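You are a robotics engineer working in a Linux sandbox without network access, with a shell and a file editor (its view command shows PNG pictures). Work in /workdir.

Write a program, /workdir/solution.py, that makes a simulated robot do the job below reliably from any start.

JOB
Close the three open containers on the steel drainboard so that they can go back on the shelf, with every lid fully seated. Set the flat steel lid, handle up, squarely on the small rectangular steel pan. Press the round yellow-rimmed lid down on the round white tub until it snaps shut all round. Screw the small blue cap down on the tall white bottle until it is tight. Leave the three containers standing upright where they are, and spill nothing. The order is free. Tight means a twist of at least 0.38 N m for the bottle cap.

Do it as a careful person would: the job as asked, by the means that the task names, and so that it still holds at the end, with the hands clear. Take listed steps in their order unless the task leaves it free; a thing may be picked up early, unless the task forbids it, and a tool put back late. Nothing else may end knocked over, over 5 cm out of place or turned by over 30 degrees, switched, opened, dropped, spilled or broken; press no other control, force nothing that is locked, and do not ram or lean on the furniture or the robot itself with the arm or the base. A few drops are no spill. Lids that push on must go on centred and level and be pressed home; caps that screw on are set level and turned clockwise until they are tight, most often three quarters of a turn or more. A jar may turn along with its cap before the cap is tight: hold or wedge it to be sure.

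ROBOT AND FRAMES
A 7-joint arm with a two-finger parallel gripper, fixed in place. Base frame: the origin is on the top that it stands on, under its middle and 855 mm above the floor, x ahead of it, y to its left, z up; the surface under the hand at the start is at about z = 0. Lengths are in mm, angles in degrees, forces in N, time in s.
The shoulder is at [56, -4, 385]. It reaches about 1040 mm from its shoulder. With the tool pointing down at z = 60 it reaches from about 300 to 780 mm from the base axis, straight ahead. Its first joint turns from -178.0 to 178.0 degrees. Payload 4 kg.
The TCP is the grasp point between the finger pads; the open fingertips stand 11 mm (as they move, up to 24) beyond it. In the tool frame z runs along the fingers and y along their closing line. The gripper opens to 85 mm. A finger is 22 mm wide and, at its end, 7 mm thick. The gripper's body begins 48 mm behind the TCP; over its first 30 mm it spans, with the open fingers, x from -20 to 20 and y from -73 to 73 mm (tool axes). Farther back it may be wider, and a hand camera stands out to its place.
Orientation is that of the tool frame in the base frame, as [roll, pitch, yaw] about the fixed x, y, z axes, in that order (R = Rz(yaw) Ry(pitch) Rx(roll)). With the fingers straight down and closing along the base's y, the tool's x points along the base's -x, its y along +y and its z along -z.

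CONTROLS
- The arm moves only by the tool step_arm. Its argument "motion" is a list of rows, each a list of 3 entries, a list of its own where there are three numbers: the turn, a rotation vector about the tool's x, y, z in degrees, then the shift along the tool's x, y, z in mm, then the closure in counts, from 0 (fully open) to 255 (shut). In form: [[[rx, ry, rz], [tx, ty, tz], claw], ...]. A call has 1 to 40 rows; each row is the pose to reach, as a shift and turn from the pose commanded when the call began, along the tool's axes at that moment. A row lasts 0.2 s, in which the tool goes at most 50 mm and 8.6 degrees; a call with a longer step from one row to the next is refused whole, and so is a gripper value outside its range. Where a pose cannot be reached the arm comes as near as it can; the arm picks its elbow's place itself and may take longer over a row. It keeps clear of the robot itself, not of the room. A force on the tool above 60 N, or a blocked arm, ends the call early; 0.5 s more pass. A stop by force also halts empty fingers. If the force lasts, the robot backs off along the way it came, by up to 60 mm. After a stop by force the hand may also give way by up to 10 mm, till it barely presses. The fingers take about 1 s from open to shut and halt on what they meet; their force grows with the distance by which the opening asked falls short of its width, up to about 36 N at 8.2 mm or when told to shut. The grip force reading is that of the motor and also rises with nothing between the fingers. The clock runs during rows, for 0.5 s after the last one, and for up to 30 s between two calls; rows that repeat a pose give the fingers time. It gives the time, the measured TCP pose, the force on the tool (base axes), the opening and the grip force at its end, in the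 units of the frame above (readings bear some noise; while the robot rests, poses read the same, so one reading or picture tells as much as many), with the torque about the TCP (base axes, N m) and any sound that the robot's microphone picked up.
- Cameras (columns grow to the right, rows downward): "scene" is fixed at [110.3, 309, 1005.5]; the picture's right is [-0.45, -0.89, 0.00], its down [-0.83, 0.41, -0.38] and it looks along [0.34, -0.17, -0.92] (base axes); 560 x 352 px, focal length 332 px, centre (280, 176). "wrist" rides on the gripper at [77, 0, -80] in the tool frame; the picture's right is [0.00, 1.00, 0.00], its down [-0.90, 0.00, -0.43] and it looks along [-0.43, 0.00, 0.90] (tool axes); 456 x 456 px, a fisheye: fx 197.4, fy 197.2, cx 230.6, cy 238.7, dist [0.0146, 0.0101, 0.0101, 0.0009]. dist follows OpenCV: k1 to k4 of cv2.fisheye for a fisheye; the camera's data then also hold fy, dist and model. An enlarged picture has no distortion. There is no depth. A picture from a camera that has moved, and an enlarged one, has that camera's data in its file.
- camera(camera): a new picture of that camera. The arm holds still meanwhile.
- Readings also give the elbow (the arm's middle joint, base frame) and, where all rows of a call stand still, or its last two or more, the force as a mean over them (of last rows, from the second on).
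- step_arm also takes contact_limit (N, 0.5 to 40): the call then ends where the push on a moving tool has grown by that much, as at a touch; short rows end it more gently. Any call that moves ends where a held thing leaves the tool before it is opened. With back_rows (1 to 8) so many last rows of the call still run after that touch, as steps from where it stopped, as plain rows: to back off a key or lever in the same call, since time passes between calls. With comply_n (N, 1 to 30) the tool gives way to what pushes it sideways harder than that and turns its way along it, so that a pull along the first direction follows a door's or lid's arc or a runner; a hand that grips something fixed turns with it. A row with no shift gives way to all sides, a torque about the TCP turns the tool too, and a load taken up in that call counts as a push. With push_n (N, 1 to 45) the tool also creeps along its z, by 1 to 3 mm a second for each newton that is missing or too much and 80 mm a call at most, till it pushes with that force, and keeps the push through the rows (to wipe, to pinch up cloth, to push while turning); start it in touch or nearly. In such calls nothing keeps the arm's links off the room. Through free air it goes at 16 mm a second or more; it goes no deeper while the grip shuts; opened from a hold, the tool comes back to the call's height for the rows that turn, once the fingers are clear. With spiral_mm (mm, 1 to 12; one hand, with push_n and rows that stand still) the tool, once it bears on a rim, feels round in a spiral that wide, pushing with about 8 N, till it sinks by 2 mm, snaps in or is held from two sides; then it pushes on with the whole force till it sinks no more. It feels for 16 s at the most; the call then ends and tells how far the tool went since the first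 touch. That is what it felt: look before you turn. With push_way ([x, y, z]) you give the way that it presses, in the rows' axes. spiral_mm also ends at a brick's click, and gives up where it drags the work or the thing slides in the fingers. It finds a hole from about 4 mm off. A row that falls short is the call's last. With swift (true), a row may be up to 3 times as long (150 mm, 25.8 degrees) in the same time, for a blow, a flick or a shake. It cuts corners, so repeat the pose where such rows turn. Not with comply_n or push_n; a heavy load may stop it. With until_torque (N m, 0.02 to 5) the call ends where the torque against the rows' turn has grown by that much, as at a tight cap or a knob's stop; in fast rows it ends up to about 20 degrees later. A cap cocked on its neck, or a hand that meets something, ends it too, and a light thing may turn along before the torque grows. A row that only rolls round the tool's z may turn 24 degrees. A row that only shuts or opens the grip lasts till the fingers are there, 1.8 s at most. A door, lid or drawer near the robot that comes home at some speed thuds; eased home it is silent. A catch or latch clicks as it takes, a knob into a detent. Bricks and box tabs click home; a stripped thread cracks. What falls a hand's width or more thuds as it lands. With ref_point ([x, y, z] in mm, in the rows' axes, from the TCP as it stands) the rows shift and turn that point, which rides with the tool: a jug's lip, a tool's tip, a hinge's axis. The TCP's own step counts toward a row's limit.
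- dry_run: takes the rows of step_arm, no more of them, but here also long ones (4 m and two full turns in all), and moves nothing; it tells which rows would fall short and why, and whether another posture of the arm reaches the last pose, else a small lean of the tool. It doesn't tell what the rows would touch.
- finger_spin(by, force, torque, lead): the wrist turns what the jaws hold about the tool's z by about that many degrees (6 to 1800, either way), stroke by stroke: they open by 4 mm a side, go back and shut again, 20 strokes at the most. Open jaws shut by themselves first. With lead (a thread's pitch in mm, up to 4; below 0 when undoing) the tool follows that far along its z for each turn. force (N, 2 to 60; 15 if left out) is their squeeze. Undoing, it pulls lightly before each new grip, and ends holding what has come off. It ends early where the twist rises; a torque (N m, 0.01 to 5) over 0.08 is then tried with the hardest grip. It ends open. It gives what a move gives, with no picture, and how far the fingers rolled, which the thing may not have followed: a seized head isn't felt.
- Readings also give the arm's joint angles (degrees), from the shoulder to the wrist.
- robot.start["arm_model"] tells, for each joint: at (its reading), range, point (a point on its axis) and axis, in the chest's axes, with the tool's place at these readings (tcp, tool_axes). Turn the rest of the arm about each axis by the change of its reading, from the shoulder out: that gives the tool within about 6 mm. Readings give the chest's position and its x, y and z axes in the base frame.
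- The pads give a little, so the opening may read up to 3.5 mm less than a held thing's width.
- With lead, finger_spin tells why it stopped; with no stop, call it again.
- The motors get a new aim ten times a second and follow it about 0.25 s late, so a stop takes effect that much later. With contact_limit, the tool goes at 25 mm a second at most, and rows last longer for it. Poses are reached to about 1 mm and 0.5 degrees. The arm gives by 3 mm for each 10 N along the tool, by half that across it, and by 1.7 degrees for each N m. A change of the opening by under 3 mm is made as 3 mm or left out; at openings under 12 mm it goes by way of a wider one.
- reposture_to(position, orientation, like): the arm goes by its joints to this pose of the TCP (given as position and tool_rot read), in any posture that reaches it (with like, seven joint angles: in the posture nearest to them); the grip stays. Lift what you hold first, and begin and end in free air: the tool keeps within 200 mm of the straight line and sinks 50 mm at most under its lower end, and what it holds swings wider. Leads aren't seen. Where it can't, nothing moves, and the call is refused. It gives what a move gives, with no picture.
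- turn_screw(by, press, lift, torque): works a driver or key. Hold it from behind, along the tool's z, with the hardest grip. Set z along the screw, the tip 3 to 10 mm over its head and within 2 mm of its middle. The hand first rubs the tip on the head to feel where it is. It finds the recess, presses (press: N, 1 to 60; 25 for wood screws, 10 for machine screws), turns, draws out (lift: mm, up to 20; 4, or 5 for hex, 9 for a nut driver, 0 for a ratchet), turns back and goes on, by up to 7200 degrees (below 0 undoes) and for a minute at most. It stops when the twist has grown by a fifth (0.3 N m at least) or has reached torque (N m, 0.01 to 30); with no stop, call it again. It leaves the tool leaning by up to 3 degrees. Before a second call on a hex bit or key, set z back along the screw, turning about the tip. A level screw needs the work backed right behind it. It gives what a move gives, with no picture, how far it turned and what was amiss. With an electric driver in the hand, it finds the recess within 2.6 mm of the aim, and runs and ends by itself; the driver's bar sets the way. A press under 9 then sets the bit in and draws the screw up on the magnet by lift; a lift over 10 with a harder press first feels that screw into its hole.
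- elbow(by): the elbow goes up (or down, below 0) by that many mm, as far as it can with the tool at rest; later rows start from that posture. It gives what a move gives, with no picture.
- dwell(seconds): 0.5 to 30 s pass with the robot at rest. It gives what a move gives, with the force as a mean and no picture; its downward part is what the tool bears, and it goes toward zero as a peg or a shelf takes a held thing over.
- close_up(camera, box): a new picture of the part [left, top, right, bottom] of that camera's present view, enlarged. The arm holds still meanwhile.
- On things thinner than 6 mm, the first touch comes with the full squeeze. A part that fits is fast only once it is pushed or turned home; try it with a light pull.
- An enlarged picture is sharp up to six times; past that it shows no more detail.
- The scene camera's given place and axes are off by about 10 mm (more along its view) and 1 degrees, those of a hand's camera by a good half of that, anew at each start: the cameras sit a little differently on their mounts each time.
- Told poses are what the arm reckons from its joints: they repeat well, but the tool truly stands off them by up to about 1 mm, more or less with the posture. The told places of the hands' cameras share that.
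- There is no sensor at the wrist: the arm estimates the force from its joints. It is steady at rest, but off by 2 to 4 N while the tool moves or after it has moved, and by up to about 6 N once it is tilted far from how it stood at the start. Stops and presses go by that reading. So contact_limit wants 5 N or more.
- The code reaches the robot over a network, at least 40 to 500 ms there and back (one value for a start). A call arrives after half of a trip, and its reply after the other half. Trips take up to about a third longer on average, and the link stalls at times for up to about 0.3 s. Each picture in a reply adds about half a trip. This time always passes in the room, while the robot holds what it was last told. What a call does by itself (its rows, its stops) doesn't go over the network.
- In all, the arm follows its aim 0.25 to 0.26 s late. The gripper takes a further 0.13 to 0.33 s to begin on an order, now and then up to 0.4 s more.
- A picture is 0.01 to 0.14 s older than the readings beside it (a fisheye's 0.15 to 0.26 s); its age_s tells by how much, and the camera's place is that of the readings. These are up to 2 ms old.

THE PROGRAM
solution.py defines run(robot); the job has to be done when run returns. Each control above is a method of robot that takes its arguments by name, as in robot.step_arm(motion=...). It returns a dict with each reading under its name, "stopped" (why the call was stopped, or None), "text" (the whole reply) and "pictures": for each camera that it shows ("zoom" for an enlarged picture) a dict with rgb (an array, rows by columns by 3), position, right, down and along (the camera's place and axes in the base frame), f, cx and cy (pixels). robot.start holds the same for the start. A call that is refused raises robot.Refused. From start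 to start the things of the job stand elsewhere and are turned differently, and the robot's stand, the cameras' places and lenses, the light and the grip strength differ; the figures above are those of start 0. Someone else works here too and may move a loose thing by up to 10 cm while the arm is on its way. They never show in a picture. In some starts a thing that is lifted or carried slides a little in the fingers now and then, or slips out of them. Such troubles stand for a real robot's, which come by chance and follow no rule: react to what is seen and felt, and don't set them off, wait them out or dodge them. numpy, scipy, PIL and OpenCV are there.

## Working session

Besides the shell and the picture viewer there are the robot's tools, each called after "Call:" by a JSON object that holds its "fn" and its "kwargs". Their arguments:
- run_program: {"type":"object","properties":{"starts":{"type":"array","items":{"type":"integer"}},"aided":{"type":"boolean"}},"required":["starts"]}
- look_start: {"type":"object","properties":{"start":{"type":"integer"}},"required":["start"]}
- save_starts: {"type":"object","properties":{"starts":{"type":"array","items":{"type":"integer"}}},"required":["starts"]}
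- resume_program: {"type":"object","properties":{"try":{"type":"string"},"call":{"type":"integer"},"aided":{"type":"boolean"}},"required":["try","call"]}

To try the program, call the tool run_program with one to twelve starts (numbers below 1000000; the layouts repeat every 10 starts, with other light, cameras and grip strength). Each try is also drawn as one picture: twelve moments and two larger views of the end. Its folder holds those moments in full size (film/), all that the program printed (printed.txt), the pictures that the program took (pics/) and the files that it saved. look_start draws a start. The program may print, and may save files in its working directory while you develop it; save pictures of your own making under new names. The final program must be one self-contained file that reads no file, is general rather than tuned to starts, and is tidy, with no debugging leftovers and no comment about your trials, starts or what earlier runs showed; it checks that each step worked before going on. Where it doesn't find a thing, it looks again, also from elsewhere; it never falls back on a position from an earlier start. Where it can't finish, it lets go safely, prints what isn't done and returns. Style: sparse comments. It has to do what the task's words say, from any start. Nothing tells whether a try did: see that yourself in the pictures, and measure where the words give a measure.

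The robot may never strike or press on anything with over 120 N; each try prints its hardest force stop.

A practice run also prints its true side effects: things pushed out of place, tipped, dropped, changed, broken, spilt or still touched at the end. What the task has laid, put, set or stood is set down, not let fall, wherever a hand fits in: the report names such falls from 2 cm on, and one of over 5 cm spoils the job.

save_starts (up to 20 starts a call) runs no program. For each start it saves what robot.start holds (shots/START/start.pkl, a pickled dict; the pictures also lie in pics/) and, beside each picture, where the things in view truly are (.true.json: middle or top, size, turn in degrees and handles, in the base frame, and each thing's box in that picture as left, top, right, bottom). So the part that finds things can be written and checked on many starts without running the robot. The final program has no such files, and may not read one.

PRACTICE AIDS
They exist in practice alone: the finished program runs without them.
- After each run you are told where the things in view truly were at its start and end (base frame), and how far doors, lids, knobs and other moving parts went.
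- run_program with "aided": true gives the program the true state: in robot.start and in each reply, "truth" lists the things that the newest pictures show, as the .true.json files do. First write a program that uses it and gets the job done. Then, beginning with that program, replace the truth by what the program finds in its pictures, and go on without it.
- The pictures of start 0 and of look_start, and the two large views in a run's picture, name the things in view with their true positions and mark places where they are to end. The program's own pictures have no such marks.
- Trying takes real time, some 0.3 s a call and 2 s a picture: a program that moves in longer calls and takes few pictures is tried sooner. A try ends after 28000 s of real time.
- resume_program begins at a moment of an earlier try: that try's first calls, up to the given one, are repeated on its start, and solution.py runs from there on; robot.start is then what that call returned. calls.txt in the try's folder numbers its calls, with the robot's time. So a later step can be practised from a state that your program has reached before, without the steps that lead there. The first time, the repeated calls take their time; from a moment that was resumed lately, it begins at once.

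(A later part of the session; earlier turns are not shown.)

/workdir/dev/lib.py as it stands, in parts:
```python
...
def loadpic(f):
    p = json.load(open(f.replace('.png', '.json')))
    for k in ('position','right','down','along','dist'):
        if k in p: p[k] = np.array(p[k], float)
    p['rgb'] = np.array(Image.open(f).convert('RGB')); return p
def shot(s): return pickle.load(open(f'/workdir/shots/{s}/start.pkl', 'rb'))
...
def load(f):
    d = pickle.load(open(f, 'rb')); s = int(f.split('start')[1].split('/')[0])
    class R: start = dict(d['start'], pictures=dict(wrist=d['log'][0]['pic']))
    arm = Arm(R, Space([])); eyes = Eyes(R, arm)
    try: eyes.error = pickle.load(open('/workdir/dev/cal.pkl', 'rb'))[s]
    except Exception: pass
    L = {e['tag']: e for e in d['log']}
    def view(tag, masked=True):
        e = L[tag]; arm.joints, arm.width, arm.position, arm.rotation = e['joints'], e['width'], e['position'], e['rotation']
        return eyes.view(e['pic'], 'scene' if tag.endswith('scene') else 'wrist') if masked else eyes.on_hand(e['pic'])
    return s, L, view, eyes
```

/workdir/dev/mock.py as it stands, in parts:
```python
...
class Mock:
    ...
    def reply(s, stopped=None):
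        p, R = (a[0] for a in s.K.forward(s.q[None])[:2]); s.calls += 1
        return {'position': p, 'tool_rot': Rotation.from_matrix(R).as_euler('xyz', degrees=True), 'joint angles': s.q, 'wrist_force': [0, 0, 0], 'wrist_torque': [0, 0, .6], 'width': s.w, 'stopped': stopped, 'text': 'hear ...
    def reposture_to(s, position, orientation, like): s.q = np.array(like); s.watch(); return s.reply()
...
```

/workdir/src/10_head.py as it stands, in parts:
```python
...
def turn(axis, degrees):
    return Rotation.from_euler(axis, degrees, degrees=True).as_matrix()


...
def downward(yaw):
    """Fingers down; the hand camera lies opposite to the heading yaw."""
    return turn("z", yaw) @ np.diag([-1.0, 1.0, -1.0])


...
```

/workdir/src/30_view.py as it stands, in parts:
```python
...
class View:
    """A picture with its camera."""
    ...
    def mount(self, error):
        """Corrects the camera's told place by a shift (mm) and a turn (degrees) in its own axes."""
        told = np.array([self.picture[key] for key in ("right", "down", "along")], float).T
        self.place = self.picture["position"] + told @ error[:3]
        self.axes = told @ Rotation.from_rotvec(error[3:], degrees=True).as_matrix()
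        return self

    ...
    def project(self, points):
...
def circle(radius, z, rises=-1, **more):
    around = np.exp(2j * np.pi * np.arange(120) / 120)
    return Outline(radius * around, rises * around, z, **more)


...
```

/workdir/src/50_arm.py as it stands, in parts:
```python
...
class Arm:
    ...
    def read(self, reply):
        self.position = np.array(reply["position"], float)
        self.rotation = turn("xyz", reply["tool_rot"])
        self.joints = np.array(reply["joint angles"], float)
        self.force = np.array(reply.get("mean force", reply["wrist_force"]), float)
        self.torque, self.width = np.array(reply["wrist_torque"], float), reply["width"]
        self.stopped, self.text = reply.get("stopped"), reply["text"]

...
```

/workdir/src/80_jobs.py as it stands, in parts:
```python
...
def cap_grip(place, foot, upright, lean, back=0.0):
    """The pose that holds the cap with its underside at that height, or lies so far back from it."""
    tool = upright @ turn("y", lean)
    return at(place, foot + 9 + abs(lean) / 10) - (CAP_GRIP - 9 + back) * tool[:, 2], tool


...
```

View /tmp/m.png

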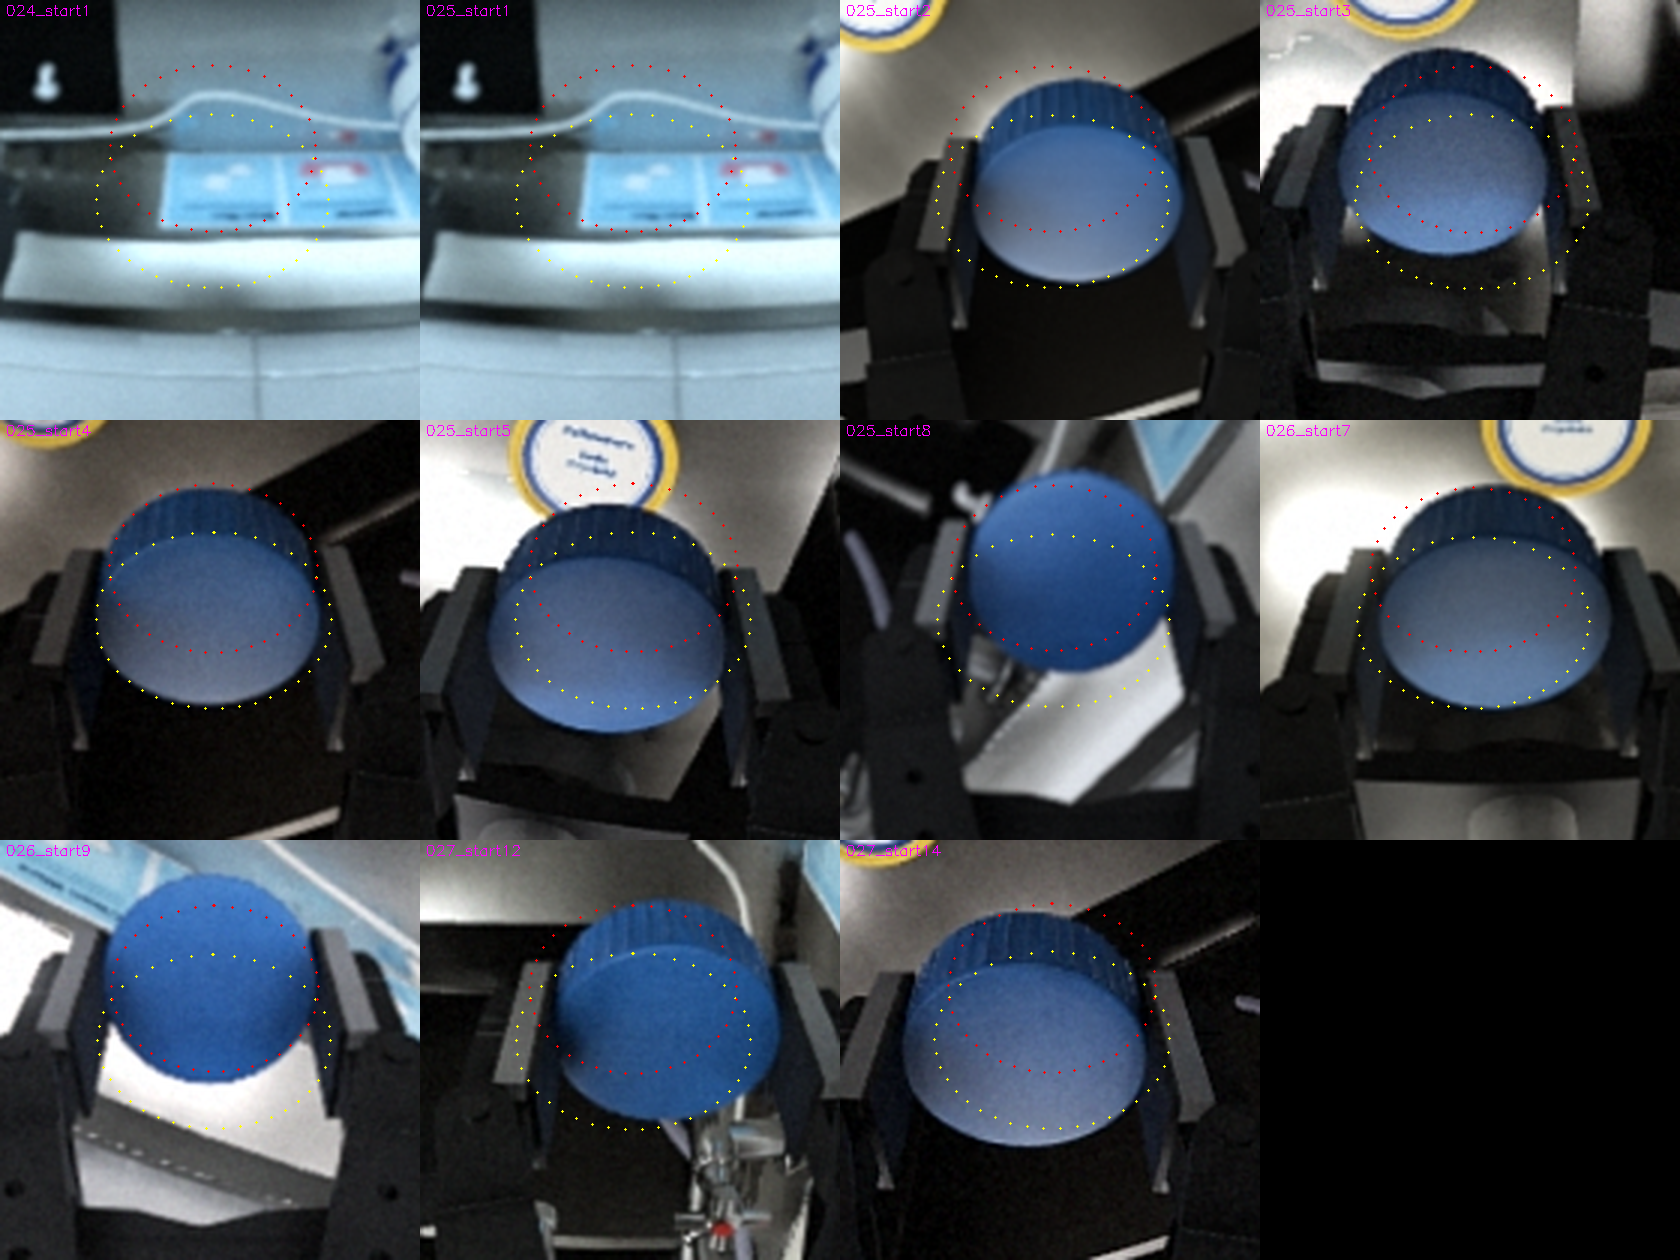

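```bash
cd /workdir && python - <<'EOF'
exec(open('/workdir/dev/lib.py').read())
for run in ('025_start1','025_start8','026_start9'):
  for f in sorted(glob.glob(f'runs/{run}/pics/0[4-9]*_wrist.png')):
    p=loadpic(f); print(f, p['position'], np.degrees(np.arccos(-p['along'][2])).round(1))
EOF
ls runs/025_start1 runs/025_start1/film; cat runs/025_start1/*.json | head -c 1500
```

```text
runs/025_start1/pics/045_wrist.png [ 210.6 -169.9  440.2] 50.1
runs/025_start1/pics/052_wrist.png [346.2  82.5 377.5] 25.4
runs/025_start1/pics/062_wrist.png [279.5 180.7 206. ] 25.9
runs/025_start1/pics/068_wrist.png [275.5 165.5 157.7] 0.0
runs/025_start1/pics/078_wrist.png [345.3  82.2 377. ] 25.3
runs/025_start1/pics/094_wrist.png [345.6  81.8 431. ] 25.7
runs/025_start8/pics/040_wrist.png [323.9   0.5 206.6] 25.6
runs/025_start8/pics/044_wrist.png [312.   12.7 156.7] 0.0
runs/025_start8/pics/058_wrist.png [ 372.5 -365.4  376.7] 25.6
runs/025_start8/pics/073_wrist.png [ 373.1 -364.9  431.1] 25.6
runs/025_start8/pics/081_wrist.png [ 392.5 -292.1  327.2] 25.5
runs/025_start8/pics/085_wrist.png [ 437.8 -409.4  325.9] 25.3
runs/025_start8/pics/094_wrist.png [ 436.1 -409.5  326.2] 25.3
runs/026_start9/pics/043_wrist.png [272.7 -33.2 156.2] 0.0
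runs/026_start9/pics/060_wrist.png [ 290.2 -388.6  376.7] 25.5
runs/026_start9/pics/078_wrist.png [ 290.3 -388.5  431. ] 25.8
runs/026_start9/pics/088_wrist.png [ 224.7 -427.   326.2] 25.4
runs/026_start9/pics/091_wrist.png [ 284.9 -312.1  323.9] 26.0
runs/026_start9/pics/095_wrist.png [ 284.5 -312.2  324.7] 25.6
runs/025_start1:
calls.txt
film
film.png
pics
printed.txt
solution.py

runs/025_start1/film:
00_0s.png
01_17s.png
02_31s.png
03_42s.png
04_63s.png
05_76s.png
06_90s.png
07_109s.png
08_128s.png
09_152s.png
10_172s.png
11_195s.pngcat: 'runs/025_start1/*.json': No such file or directory
```

```bash
cd /workdir && cat > dev/h1.py <<'EOF'
exec(open('/workdir/dev/lib.py').read())
cal=pickle.load(open('/workdir/dev/cal.pkl','rb')); print(sorted(cal))
out=[]
for run,n,lean in (('025_start1',78,25),('025_start8',58,25),('026_start9',60,25),('025_start2',51,0),('025_start3',65,0),('025_start5',49,0),('026_start7',59,0),('027_start12',47,0)):
    s=int(run.split('start')[1]); st=shot(s); L=st['pictures']['wrist']; R0=turn('xyz',st['tool_rot'])
    off=(L['position']-np.array(st['position']))@R0; ax={k:np.array(L[k])@R0 for k in ('right','down','along')}
    p=loadpic(f'runs/{run}/pics/{n:03d}_wrist.png')
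    v=View({**p,**ax,'position':off}).mount(cal[s]); print(s,cal[s])
    c=v.project(np.array([0,0,12.])).astype(int)
    im=np.array(Image.fromarray(p['rgb'][c[1]-70:c[1]+70,c[0]-70:c[0]+70]).resize((420,420),Image.LANCZOS))
    a=np.linspace(0,6.28,40)
    pos,tool=cap_grip((0,0),0,downward(0),lean)
    for zz,col in ((18,(255,255,0)),(0,(255,0,0))):
        P=(np.c_[22.5*np.cos(a),22.5*np.sin(a),zz+0*a]-pos)@tool
        for q in v.project(P): cv2.circle(im,tuple(((q-c+70.5)*3).astype(int).tolist()),1,col,-1)
    cv2.putText(im,run,(5,15),0,.5,(255,0,255)); out.append(Image.fromarray(im))
W=Image.new('RGB',(420*4,420*((len(out)+3)//4)))
for k,i in enumerate(out): W.paste(i,(k%4*420,k//4*420))
W.save('/tmp/m.png')
EOF
python dev/h1.py
```

```text
[0, 1, 2, 3, 4, 5, 7, 8, 9, 10, 11, 12, 13, 14, 15, 16, 17, 18, 19, 21, 28, 29, 36]
1 [-4.32  1.86  7.9   0.34 -0.15 -0.05]
8 [ -4.55   5.54 -14.4    0.14   0.29   0.1 ]
9 [  0.59   7.05 -10.04  -0.24   0.2    0.07]
2 [ -5.39  -2.72 -10.42  -0.13  -0.58  -0.07]
3 [  5.31   3.51 -11.52  -0.58   0.15   0.19]
5 [ 5.92 -2.05  3.73  0.33 -0.51 -0.06]
7 [-3.61  0.84  1.58 -0.39 -0.23 -0.12]
12 [-7.08  0.02 -2.01 -0.7  -0.29 -0.11]
```

View /tmp/m.png

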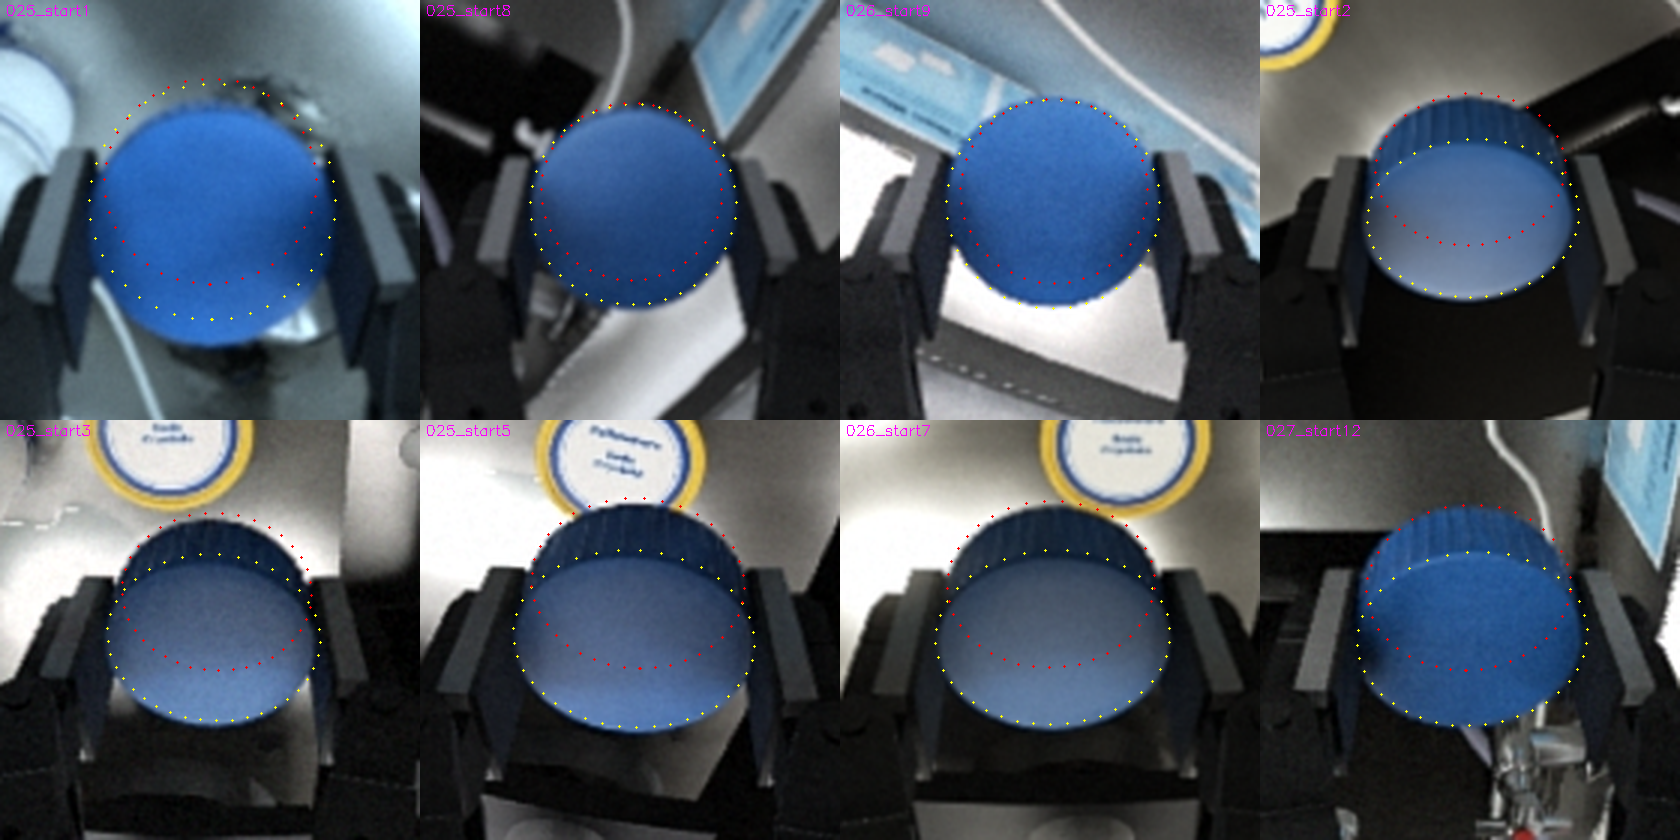

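```bash
cd /workdir && cat runs/029_start2/printed.txt runs/029_start9/printed.txt | cut -c1-200; cat runs/026_start7/printed.txt | cut -c1-200; python - <<'EOF'
import json
print(json.dumps(json.load(open('/workdir/shots/1/pics/000_scene.true.json')))[:2500])
EOF
```

```text
grip 25.2 44.4 turned 0 bot -91 [581.0, 69.0] cap -166 [581.0, 69.0, 235.0] w 44.4
turned 226 bot -99 [585.0, 69.0] cap -40 [585.0, 69.0, 233.0] w 60.0
lean 55 yaw 135 x up 0.82 touch [0.4 0.6 0.5] [2.2 0.7 2. ] [-0.2  0.2 -0.3] [ 79.4  60.7  71.3 112.1  -6.5  21.2 -72.3]
  push [-3.6  1.3 20.8] [ 0.6  0.4 -0.9] 33.6
  push [-2.8  0.2 31.1] [ 0.3  0.6 -1.2] 34.1
  push [-0.1 -2.9 40.2] [ 1.2 -1.3 -2.9] 45.6
  push [-7.   1.7 48.6] [-0.4 -0.2 -1.4] 34.1
  push [ 0.1 -2.7 44.9] [-1.1 -1.6 -2.2] 38.4
   [-0.4 -1.7 43.3] -0.14 turned 236 bot -99 [585.0, 69.0] cap -50 [585.0, 69.0, 232.0] w 31.9
   [ 0.2 -0.1 40. ] -0.14 turned 246 bot -99 [585.0, 69.0] cap -60 [585.0, 69.0, 232.0] w 31.2
   [ 0.2 -0.6 38.3] 0.57 turned 253 bot -99 [585.0, 69.0] cap -67 [584.0, 69.0, 232.0] w 31.2
   [ 1.3 -0.9 37.6] 0.16 turned 253 bot -103 [583.0, 68.0] cap -71 [582.0, 68.0, 232.0] w 31.9
  [94] step_arm [] stopped in row 5: the held thing left the tool; the commanded pose is now the measured one [578.9, 83.0, 275.8] 32.9
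lean 82 yaw 135 x up 0.99 touch [ 0.2 -0.4  0.2] [1.2 0.9 3.7] [ 0.1  0.2 -0.2] [  84.2   77.5   60.3  112.5   48.7   30.4 -144.9]
  push [ 0.2  1.8 18. ] [-0.1  0.  -0.8] 32.9
  push [-1.2  1.8 27.2] [ 0.   0.2 -1.2] 32.9
  push [ 0.4  1.9 35.8] [-0.1  0.5 -1.3] 32.9
  push [-0.2  1.6 42.7] [-0.1  0.6 -1.5] 32.9
  push [ 2.   0.6 45.6] [-0.2  0.7 -1.6] 32.9
   [-0.5 -0.4 44.6] -0.11 turned 259 bot -104 [583.0, 68.0] cap -78 [583.0, 68.0, 232.0] w 31.9
   [-0.1 -0.6 44.2] -0.06 turned 259 bot -104 [583.0, 68.0] cap -78 [583.0, 68.0, 232.0] w 31.2
   [-1.4 -0.2 44. ] 0.18 turned 260 bot -104 [583.0, 68.0] cap -79 [583.0, 68.0, 232.0] w 30.5
   [-1.9  0.4 41.6] 0.39 turned 260 bot -104 [583.0, 68.0] cap -79 [583.0, 68.0, 232.0] w 30.5
  [119] step_arm [] stopped in row 5: the held thing left the tool; the commanded pose is now the measured one [581.6, 91.6, 263.3] 29.5
calls 119 time 183.4
grip 23.1 44.8 turned 0 bot -92 [292.0, -390.0] cap -135 [292.0, -390.0, 235.0] w 44.8
turned 234 bot -92 [292.0, -390.0] cap -9 [292.0, -390.0, 233.0] w 60.4
lean 55 yaw 60 x up 0.82 touch [-0.6  0.7  0.7] [-0.7  2.3  1.6] [-0.1  0.1  0.4] [  15.1   51.2   60.5  117.    23.7   31.4 -108.4]
  push [ 0.5  2.7 22.9] [ 1.4 -0.7 -0.7] 28.8
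  push [-0.5 -0.3 36. ] [ 1.2 -0.7 -1.1] 31.2
  push [-0.6  0.8 46. ] [ 1.  -0.5 -1.3] 31.6
  push [ 0.4  0.7 48.6] [ 0.9 -0.5 -1.3] 32.0
  push [-0.1  0.5 45.8] [ 1.  -0.4 -1.4] 32.0
   [-0.8  1.9 47.7] 0.39 turned 244 bot -92 [292.0, -390.0] cap -19 [292.0, -390.0, 232.0] w 32.0
   [-0.1  0.1 41.7] 0.78 turned 252 bot -92 [292.0, -390.0] cap -27 [292.0, -390.0, 232.0] w 32.0
   [-1.5  0.7 36.1] 0.57 turned 257 bot -92 [292.0, -390.0] cap -32 [292.0, -390.0, 232.0] w 38.0
   [-0.4 -2.4 35.3] 0.41 turned 257 bot -93 [292.0, -390.0] cap -33 [292.0, -390.0, 232.0] w 32.0
  [105] step_arm [] stopped in row 5: the held thing left the tool; the commanded pose is now the measured one [302.8, -383.8, 278.4] 33.2
lean 82 yaw 60 x up 0.99 touch [ 0.4 -0.6  0.4] [-1.8  3.   0. ] [0.1 0.1 0.5] [  27.3   85.1   69.8  113.4   11.8   35.6 -114.2]
  push [ 2.9  1.1 20.1] [ 0.   0.4 -1.1] 33.2
  push [ 2.8 -1.2 32.7] [ 0.   0.6 -1.5] 33.2
  push [ 1.8  1.7 43.8] [ 0.4  0.3 -2.1] 33.2
  push [ 0.7 -0.3 46.2] [ 0.5  0.4 -2.1] 33.2
  push [ 0.7 -0.5 48.2] [ 0.5  0.4 -2.2] 33.2
   [-0.7  2.9 45.8] 0.9 turned 263 bot -95 [293.0, -389.0] cap -41 [293.0, -389.0, 232.0] w 32.4
   [ 1.7  3.5 42.4] 0.37 turned 264 bot -102 [295.0, -388.0] cap -49 [295.0, -388.0, 232.0] w 35.6
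   [ 2.9  4.5 41.6] 0.82 turned 263 bot -104 [295.0, -387.0] cap -50 [295.0, -388.0, 232.0] w 32.8
   [ 2.6 -1.4 40. ] 0.12 turned 264 bot -104 [295.0, -387.0] cap -51 [295.0, -387.0, 232.0] w 38.0
  [129] step_arm [] stopped in row 5: the held thing left the tool; the commanded pose is now the measured one [316.1, -384.7, 262.9] 33.2
calls 129 time 213.1
grip 36.1 44.5 turned 0 bot 51 [543.0, 38.0] cap 150 [543.0, 38.0, 235.0] w 44.5 hand -30
p12 ([0.04], 3.6) [-0.1 -0.6 13.1] [ 0.6  0.3 -1.3] turned 114 bot 51 [543.0, 38.0] cap 36 [543.0, 38.0, 234.0] w 44.5 hand -145
p12 ([-0.08], 3.6) [-1.   0.7 11.5] [ 0.3  0.  -1.8] turned 229 bot 51 [543.0, 38.0] cap -79 [543.0, 38.0, 233.0] w 44.7 hand -145
pushed 41.515 [ 2.1  0.7 -0.4] [-6.1 -3.9 35.8]
eased [ 0.3  0.3 -0.7] [-5.2 -0.9 40.9]
eased [ 0.   0.2 -0.9] [ 0.  -0.6 40.6]
more [ 0.5 -0.1 -4.1] [-2.7 -1.6 47.3]
B ([0.69], 1.2) [ 2.5 -0.3 32.4] [  0.3   0.3 -11.1] turned 266 bot 49 [543.0, 38.0] cap -118 [543.0, 38.0, 232.0] w 44.7 hand -76
B2 ([0.6], 1.0) [ 2.1  1.9 30.1] [ -1.2   1.2 -14.1] turned 270 bot 37 [541.0, 39.0] cap -134 [541.0, 39.0, 232.0] w 44.7 hand -100
relieved [ -5.8  -1.8 -14. ] [5.2 0.2 3.3]
touch [537.7  36.  265. ] [ 1.2 -1.7  3.4] turned 270 bot 36 [537.0, 36.0] cap -135 [537.0, 36.0, 232.0] w 0.0 hand -30
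pushed [ 3.7  0.7 -0.4] [-6.4 -0.8 37.2]
eased [ 0.2 -0.1 -0.6] [-4.5 -0.6 44.3]
eased [-0.2 -0.1 -0.7] [ 0.  -0.1 43.4]
A44 ([0.24, 0.29, 0.3, 0.31], 3.1) [-0.5 -3.  41.3] [ 0.  -0.7 -0.7] turned 270 bot 36 [537.0, 36.0] cap -135 [537.0, 36.0, 232.0] w 0.0 hand -70
more [ 0.1 -0.9 -0.8] [-2.4 -3.  48.8]
A52 ([0.28, 0.26, 0.26, 0.27], 3.2) [ 2.9 -2.  48.9] [ 4.  -0.9 -0.8] turned 270 bot 36 [537.0, 36.0] cap -135 [537.0, 36.0, 232.0] w 0.0 hand -109
up turned 269 bot 35 [537.0, 36.0] cap -135 [537.0, 36.0, 232.0] w 0.0 hand -110
calls 120 time 168.1
{"time_s": 0.0, "things": [{"name": "steel pan lid", "centre": [184.0, 315.0, 18.0], "size": [174.0, 160.0, 36.0], "yaw": -96.0, "tilt": 0, "foot_top_z": [0.0, 35.0], "handles": [[184.0, 315.0, 30.0]], "box": [275, 210, 358, 301]}, {"name": "sixth size steel pan", "centre": [520.0, 347.0, 33.0], "size": [176.0, 162.0, 65.0], "yaw": 23.0, "tilt": 0, "foot_top_z": [0.0, 65.0], "box": [105, 211, 205, 309]}, {"name": "soda crystals tub", "centre": [597.0, 137.0, 54.0], "size": [110.0, 110.0, 107.0], "yaw": 22.0, "tilt": 0, "foot_top_z": [0.0, 107.0], "box": [97, 127, 160, 186]}, {"name": "pot detergent bottle", "centre": [346.0, 81.0, 119.0], "size": [80.0, 80.0, 238.0], "yaw": -157.0, "tilt": 0, "foot_top_z": [0.0, 238.0], "box": [224, 102, 268, 163]}]}
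```

```bash
cd /workdir && cat runs/023_start0/printed.txt | cut -c1-190 | head -120; cat dev/v1.py
```

```text
[0] t0 survey
[43] t71 calibrate
  !! moved soda crystals tub [386.0, 177.0, 54.0] [317.0, 146.0, 54.0]
  [75] t126 sight tub r30 FAIL sc 0.08 sh 0.22 err [95. 53.  0.] z 54.0 tilt 0 cam 237
  [76] t126 sight tub r115 ok sc 0.47 sh 0.91 err [ 0.3 -0.9  0. ] z 54.0 tilt 0 cam 237
  [79] t130 sight tub r30 ok sc 0.49 sh 0.93 err [ 0.  -0.2  0. ] z 54.0 tilt 0 cam 237
[79] t130 slide_lid_over_edge
  [83] t138 sight yellow lid r30 ok sc 0.62 sh 1.00 err [-0.4 -0.4 -0. ] z 5.0 tilt 0 cam 150
  bottle strayed?
  [92] t150 sight bottle r30 ok sc 0.57 sh 0.95 err [-0.7  0.2 -0. ] z 119.0 tilt 0 cam 298
  [98] t158 sight yellow lid r30 ok sc 0.62 sh 1.00 err [-0.3  0.1 -0. ] z 5.0 tilt 0 cam 150
  [105] t169 sight yellow lid r12 ok sc 0.53 sh 0.83 err [-0.6 -0.2 -0. ] z 5.0 tilt 0 cam 45
  [114] t186 sight yellow lid r30 FAIL sc 0.03 sh 0.15 err [ -4.9 -17.    0. ] z 5.0 tilt 0 cam 150
  [115] t186 sight yellow lid r115 ok sc 0.61 sh 0.72 err [-0.2 -0.4  0. ] z 5.0 tilt 0 cam 150
  [120] t191 sight yellow lid r30 ok sc 0.62 sh 1.00 err [-0.2  0.3  0. ] z 5.0 tilt 0 cam 149
  bottle strayed?
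  [128] t201 sight bottle r30 ok sc 0.58 sh 0.97 err [-0.6  0.1  0. ] z 119.0 tilt 0 cam 299
  [134] t209 sight yellow lid r30 ok sc 0.62 sh 1.00 err [-0.2  0.  -0. ] z 5.0 tilt 0 cam 150
  [140] t219 sight yellow lid r12 ok sc 0.52 sh 0.82 err [-0.5  0.6  0. ] z 5.0 tilt 0 cam 45
  [144] step_arm [] stopped in row 3: the held thing left the tool; the commanded pose is now the measured one [398.4, -116.1, 39.2] 30.1
  [148] t232 sight yellow lid r30 ok sc 0.62 sh 1.00 err [-0.7  0.4 -0. ] z 5.0 tilt 0 cam 150
  [152] t236 sight yellow lid r30 ok sc 0.62 sh 1.00 err [-0.4  0.3 -0. ] z 5.0 tilt 0 cam 150
  [155] t243 sight yellow lid r12 ok sc 0.52 sh 0.78 err [-0.9  0.3  0. ] z 5.0 tilt 0 cam 45
  [159] step_arm [] stopped in row 4: the held thing left the tool; the commanded pose is now the measured one [399.7, -116.8, 42.4] 30.1
  [165] t258 sight yellow lid r30 ok sc 0.62 sh 1.00 err [-0.8  0.4  0. ] z 5.0 tilt 0 cam 149
  [172] t269 sight yellow lid r12 ok sc 0.52 sh 0.77 err [-1.   0.4  0. ] z 5.0 tilt 0 cam 44
  [182] t284 sight yellow lid r30 ok sc 0.62 sh 1.00 err [-0.1  0.1  0. ] z 5.0 tilt 0 cam 150
[182] t284 pinch_lid
  [189] t295 sight yellow lid r12 ok sc 0.57 sh 0.82 err [-0.2 -3.7  0. ] z 5.0 tilt 0 cam 170
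[197] t316 lay_lid
  [202] t321 sight tub r12 ok sc 0.39 sh 0.80 err [ 1.6 -1.   0. ] z 54.0 tilt 0 cam 230
[209] t339 press_lid
  !! moved soda crystals tub [317.0, 146.0, 54.0] [318.0, 155.0, 54.0]
  [217] t352 sight yellow lid r30 ok sc 0.62 sh 0.68 err [-1.4  0.6  0. ] z 111.0 tilt 6 cam 252
tub False [113.7 114.9 115.4 115.4 112.  109.6 110.6]
Trouble: the yellow lid did not snap shut
[256] t431 survey
[298] t493 press_lid
  [304] t504 sight yellow lid r30 ok sc 0.62 sh 0.94 err [-0.1  1.1  0. ] z 111.0 tilt 6 cam 251
  bottle strayed?
  [310] t510 sight bottle r30 ok sc 0.57 sh 0.97 err [ 0.1 -0.3 -0. ] z 119.0 tilt 0 cam 298
  [314] t517 sight yellow lid r30 ok sc 0.62 sh 0.79 err [-0.1  1.3  0. ] z 111.0 tilt 6 cam 251
tub False [113.9 115.1 115.8 115.2 111.3 109.6 111. ]
Trouble: the yellow lid did not snap shut
[358] t600 survey
[399] t667 press_lid
  [405] t676 sight yellow lid r30 ok sc 0.62 sh 0.85 err [-0.4  1.5  0. ] z 111.0 tilt 6 cam 250
tub False [114.3 115.  115.3 115.2 111.7 110.3 112.9]
Trouble: the yellow lid did not snap shut
[449] t760 survey
[484] t817 press_lid
  [489] t826 sight yellow lid r30 ok sc 0.62 sh 0.84 err [ 0.4  0.8 -0. ] z 111.0 tilt 6 cam 251
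tub False [114.4 115.3 115.4 115.4 110.2 110.8 114.1]
Trouble: the yellow lid did not snap shut
[526] t902 survey
[566] t968 press_lid
  [573] t978 sight yellow lid r30 ok sc 0.61 sh 1.00 err [ 0.6 -0.7  0. ] z 110.0 tilt 3 cam 250
  [579] step_arm ['heard: snap'] None [318.2, 154.7, 134.2] 0.0
tub True [109.8 109.9 109.9 109.9 109.8 109.8 109.8]
  [613] t1064 sight pan r30 ok sc 0.44 sh 0.92 err [-0.4 -0.4  0.1] z 33.0 tilt 0 cam 245
[613] t1064 take_plate
  [618] t1071 sight steel lid r30 ok sc 0.40 sh 0.98 err [ 0.1 -0.9  0.4] z 18.0 tilt 0 cam 164
  [623] t1080 sight steel lid r12 ok sc 0.34 sh 0.83 err [-0.8 -0.7  0.4] z 18.0 tilt 0 cam 67
  [638] t1099 sight pan r30 ok sc 0.26 sh 0.56 err [-0.3 -0.2 -0.1] z 33.0 tilt 0 cam 184
[642] t1104 set_plate
  [651] t1120 sight steel lid r30 ok sc 0.32 sh 0.82 err [-0.1 -0.6  0.2] z 83.0 tilt 0 cam 229
plate [ 1.2 -1.4  0.4]
  [659] t1131 sight bottle r30 ok sc 0.57 sh 0.95 err [ 0.2 -0.3 -0. ] z 119.0 tilt 0 cam 298
[659] t1131 take_cap
  [669] t1150 sight blue cap r30 ok sc 0.61 sh 1.00 err [-0.3  0.   0. ] z 9.0 tilt 0 cam 188
  [674] t1160 sight blue cap r12 ok sc 0.52 sh 0.81 err [ 0.1 -0.6 -0. ] z 9.0 tilt 0 cam 53
[683] t1174 set_cap
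  [690] t1184 sight bottle r30 ok sc 0.58 sh 0.98 err [-0.4  0.4  0. ] z 119.0 tilt 0 cam 298
  [695] t1190 sight bottle r12 FAIL sc 0.07 sh 0.12 err [ 0.4 -5.3  0. ] z 119.0 tilt 0 cam 274
Trouble: the bottle is no longer in its place
  [708] t1216 sight bottle r30 ok sc 0.58 sh 0.98 err [-0.1  0.  -0. ] z 119.0 tilt 0 cam 298
[708] t1216 take_cap
  [714] t1226 sight blue cap r30 ok sc 0.61 sh 1.00 err [-1.1  0.1  0. ] z 9.0 tilt 0 cam 188
  [718] t1235 sight blue cap r12 ok sc 0.51 sh 0.84 err [-0.4 -0.5 -0. ] z 9.0 tilt 0 cam 53
[722] t1244 set_cap
  [729] t1253 sight bottle r30 ok sc 0.59 sh 0.98 err [-0.6  0.2 -0. ] z 119.0 tilt 0 cam 298
  [734] t1258 sight bottle r12 FAIL sc 0.09 sh 0.16 err [ 4.2 -9.5  0. ] z 119.0 tilt 0 cam 274
Trouble: the bottle is no longer in its place
  [753] t1292 sight bottle r30 ok sc 0.58 sh 0.97 err [-0.2  0.  -0. ] z 119.0 tilt 0 cam 298
[753] t1292 take_cap
  [758] t1300 sight blue cap r30 ok sc 0.61 sh 1.00 err [-0.6  0.3  0. ] z 9.0 tilt 0 cam 188
  [763] t1312 sight blue cap r12 ok sc 0.51 sh 0.80 err [ 0.  -0.7  0. ] z 9.0 tilt 0 cam 53
[769] t1322 set_cap
  [775] t1331 sight bottle r30 ok sc 0.59 sh 0.98 err [-0.3  0.3 -0. ] z 119.0 tilt 0 cam 298
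  [782] t1338 sight bottle r12 FAIL sc 0.09 sh 0.17 err [  4.7 -10.7  -0. ] z 119.0 tilt 0 cam 274
Trouble: the bottle is no longer in its place
  [795] t1364 sight bottle r30 ok sc 0.58 sh 0.98 err [-0.2  0.3 -0. ] z 119.0 tilt 0 cam 298
[795] t1364 take_cap
  [802] t1375 sight blue cap r30 ok sc 0.61 sh 1.00 err [-0.6  0.7  0. ] z 9.0 tilt 0 cam 188
  [808] t1386 sight blue cap r12 ok sc 0.52 sh 0.77 err [0.1 0.  0. ] z 9.0 tilt 0 cam 53
[816] t1398 set_cap
  [823] t1408 sight bottle r30 ok sc 0.59 sh 0.98 err [-0.1  0.2 -0. ] z 119.0 tilt 0 cam 298
  [828] t1414 sight bottle r12 FAIL sc 0.07 sh 0.15 err [ 4.6 -9.5 -0. ] z 119.0 tilt 0 cam 274
Trouble: the bottle is no longer in its place
  [844] t1445 sight bottle r30 ok sc 0.58 sh 0.98 err [-0.1  0.1 -0. ] z 119.0 tilt 0 cam 298
[844] t1445 take_cap
  [852] t1456 sight blue cap r30 ok sc 0.61 sh 1.00 err [-0.1 -0.3  0. ] z 9.0 tilt 0 cam 188
  [858] t1467 sight blue cap r12 ok sc 0.52 sh 0.82 err [ 0.3 -0.4  0. ] z 9.0 tilt 0 cam 53
[866] t1480 set_cap
  [874] t1490 sight bottle r30 ok sc 0.59 sh 0.98 err [-0.4  0.4 -0. ] z 119.0 tilt 0 cam 297
  [880] t1498 sight bottle r12 FAIL sc 0.08 sh 0.17 err [ 4.7 -9.  -0. ] z 119.0 tilt 0 cam 274
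Trouble: the bottle is no longer in its place
  [897] t1529 sight bottle r30 ok sc 0.58 sh 0.98 err [-0.2  0.2 -0. ] z 119.0 tilt 0 cam 299
[897] t1529 take_cap
  [905] t1541 sight blue cap r30 ok sc 0.61 sh 1.00 err [-0.5  0.3  0. ] z 9.0 tilt 0 cam 188
  [910] t1552 sight blue cap r12 ok sc 0.53 sh 0.72 err [ 0.1 -0.2 -0. ] z 9.0 tilt 0 cam 53
[919] t1566 set_cap
  [927] t1577 sight bottle r30 ok sc 0.59 sh 0.98 err [-0.3  0.5 -0. ] z 119.0 tilt 0 cam 298
  [933] t1584 sight bottle r12 FAIL sc 0.08 sh 0.15 err [ 4.5 -5.9 -0. ] z 119.0 tilt 0 cam 274
Trouble: the bottle is no longer in its place
Not closed: the bottle.
calls 944 time 1606.6 cpu 86
# usage: v1.py log.pkl out.png index... : draws logged sights with the true outlines
exec(open('dev/lib.py').read())
NAMES = {'blue cap': 'bottle cap', 'yellow lid': 'lid', 'bottle': 'pot detergent bottle', 'tub': 'soda crystals tub', 'pan': 'sixth size steel pan', 'steel lid': 'steel pan lid'}
log = pickle.load(open(sys.argv[1], 'rb')); T = {t.name: t for t in make_things()}; ims = []
for c in map(int, sys.argv[3:]):
    e = [x for x in log if x['call'] == c][0]; v = View(e['pic']).mount(e['error']); t = T[e['name']]; tr = e['truth'][NAMES[e['name']]]
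    k = 440 / v.rgb.shape[0]; im = cv2.resize(v.rgb.astype(np.uint8), None, fx=k, fy=k)
    for o in t.fine:
        o = replace(o, z=o.z + e['foot']); pose = np.array([*tr['centre'][:2], tr['yaw']])
        p = complex(*pose[:2]) + o.points[::3] * np.exp(1j * np.radians(pose[2]))
        for q in v.project(np.column_stack([p.real, p.imag, 0 * p.real + o.z])): cv2.circle(im, tuple(np.int32((q + .5) * k)), 0, (0, 255, 0), 2)
        for q in trace(v, o, pose, 2.5): cv2.circle(im, tuple(np.int32((q + .5) * k)), 0, (255, 0, 0), 1)
    ims.append(cv2.resize(im, (440, 440)))
while len(ims) % 3 and len(ims) > 3: ims.append(0 * ims[0])
Image.fromarray(np.vstack([np.hstack(ims[i:i + 3]) for i in range(0, len(ims), 3)])).save(sys.argv[2])
```

```bash
cd /workdir && ls runs | tr '\n' ' '; ls runs/023_start0/pics | grep png | sed -n 20,45p | tr '\n' ' '; ls runs/023_start1/pics | grep png | sed -n 15,45p | tr '\n' ' '; grep -n "lay_lid" -A3 runs/023_start1/printed.txt; grep -l "sideways\|horiz" runs/*/solution.py | head -20
```

```text
002_start0 003_start0 004_start0 005_start0 006_start0 007_start0 008_start0 009_start0 010_start0 011_start0 012_start0 013_start0 014_start0 015_start0 016_start0 018_start0 018_start7 019_start0 019_start1 019_start11 019_start19 019_start2 019_start3 019_start4 019_start5 019_start6 019_start7 019_start8 019_start9 020_start10 020_start12 020_start13 020_start14 020_start15 020_start16 020_start17 020_start18 020_start21 020_start28 020_start29 020_start36 021_start0 022_start0 023_start0 023_start1 024_start1 024_start2 024_start3 024_start4 025_start1 025_start2 025_start3 025_start4 025_start5 025_start8 026_start2 026_start3 026_start4 026_start5 026_start7 026_start9 027_start12 027_start14 027_start2 027_start4 027_start5 027_start9 028_start12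 028_start2 028_start4 028_start9 029_start12 029_start2 029_start4 029_start9 121_zoom.png 129_zoom.png 139_zoom.png 140_wrist.png 146_zoom.png 147_wrist.png 155_zoom.png 161_zoom.png 168_zoom.png 177_zoom.png 182_zoom.png 185_zoom.png 196_zoom.png 204_zoom.png 215_zoom.png 223_zoom.png 237_zoom.png 254_zoom.png 303_wrist.png 307_wrist.png 314_wrist.png 327_wrist.png 334_wrist.png 341_wrist.png 348_zoom.png 349_wrist.png 106_zoom.png 107_wrist.png 111_zoom.png 116_zoom.png 124_zoom.png 134_zoom.png 140_zoom.png 147_zoom.png 158_zoom.png 164_zoom.png 173_zoom.png 181_zoom.png 191_zoom.png 200_zoom.png 208_zoom.png 215_zoom.png 222_zoom.png 238_zoom.png 255_zoom.png 302_zoom.png 307_zoom.png 315_zoom.png 331_wrist.png 335_wrist.png 340_wrist.png 351_wrist.png 355_wrist.png 361_wrist.png 367_zoom.png 381_zoom.png 386_zoom.png 29:[195] t343 lay_lid
30-  [201] t352 sight tub r12 ok sc 0.50 sh 0.92 err [-2.9 -1.7 -0. ] z 54.0 tilt 0 cam 230
31-[206] t368 press_lid
32-  [216] t385 sight yellow lid r30 ok sc 0.62 sh 1.00 err [ 0.1 -0.1  0. ] z 107.0 tilt 0 cam 251
runs/004_start0/solution.py
runs/005_start0/solution.py
runs/006_start0/solution.py
runs/007_start0/solution.py
runs/008_start0/solution.py
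runs/009_start0/solution.py
runs/010_start0/solution.py
runs/011_start0/solution.py
runs/012_start0/solution.py
runs/013_start0/solution.py
runs/014_start0/solution.py
runs/015_start0/solution.py
runs/016_start0/solution.py
runs/018_start0/solution.py
runs/018_start7/solution.py
runs/019_start0/solution.py
runs/019_start1/solution.py
runs/019_start11/solution.py
runs/019_start19/solution.py
runs/019_start2/solution.py
```

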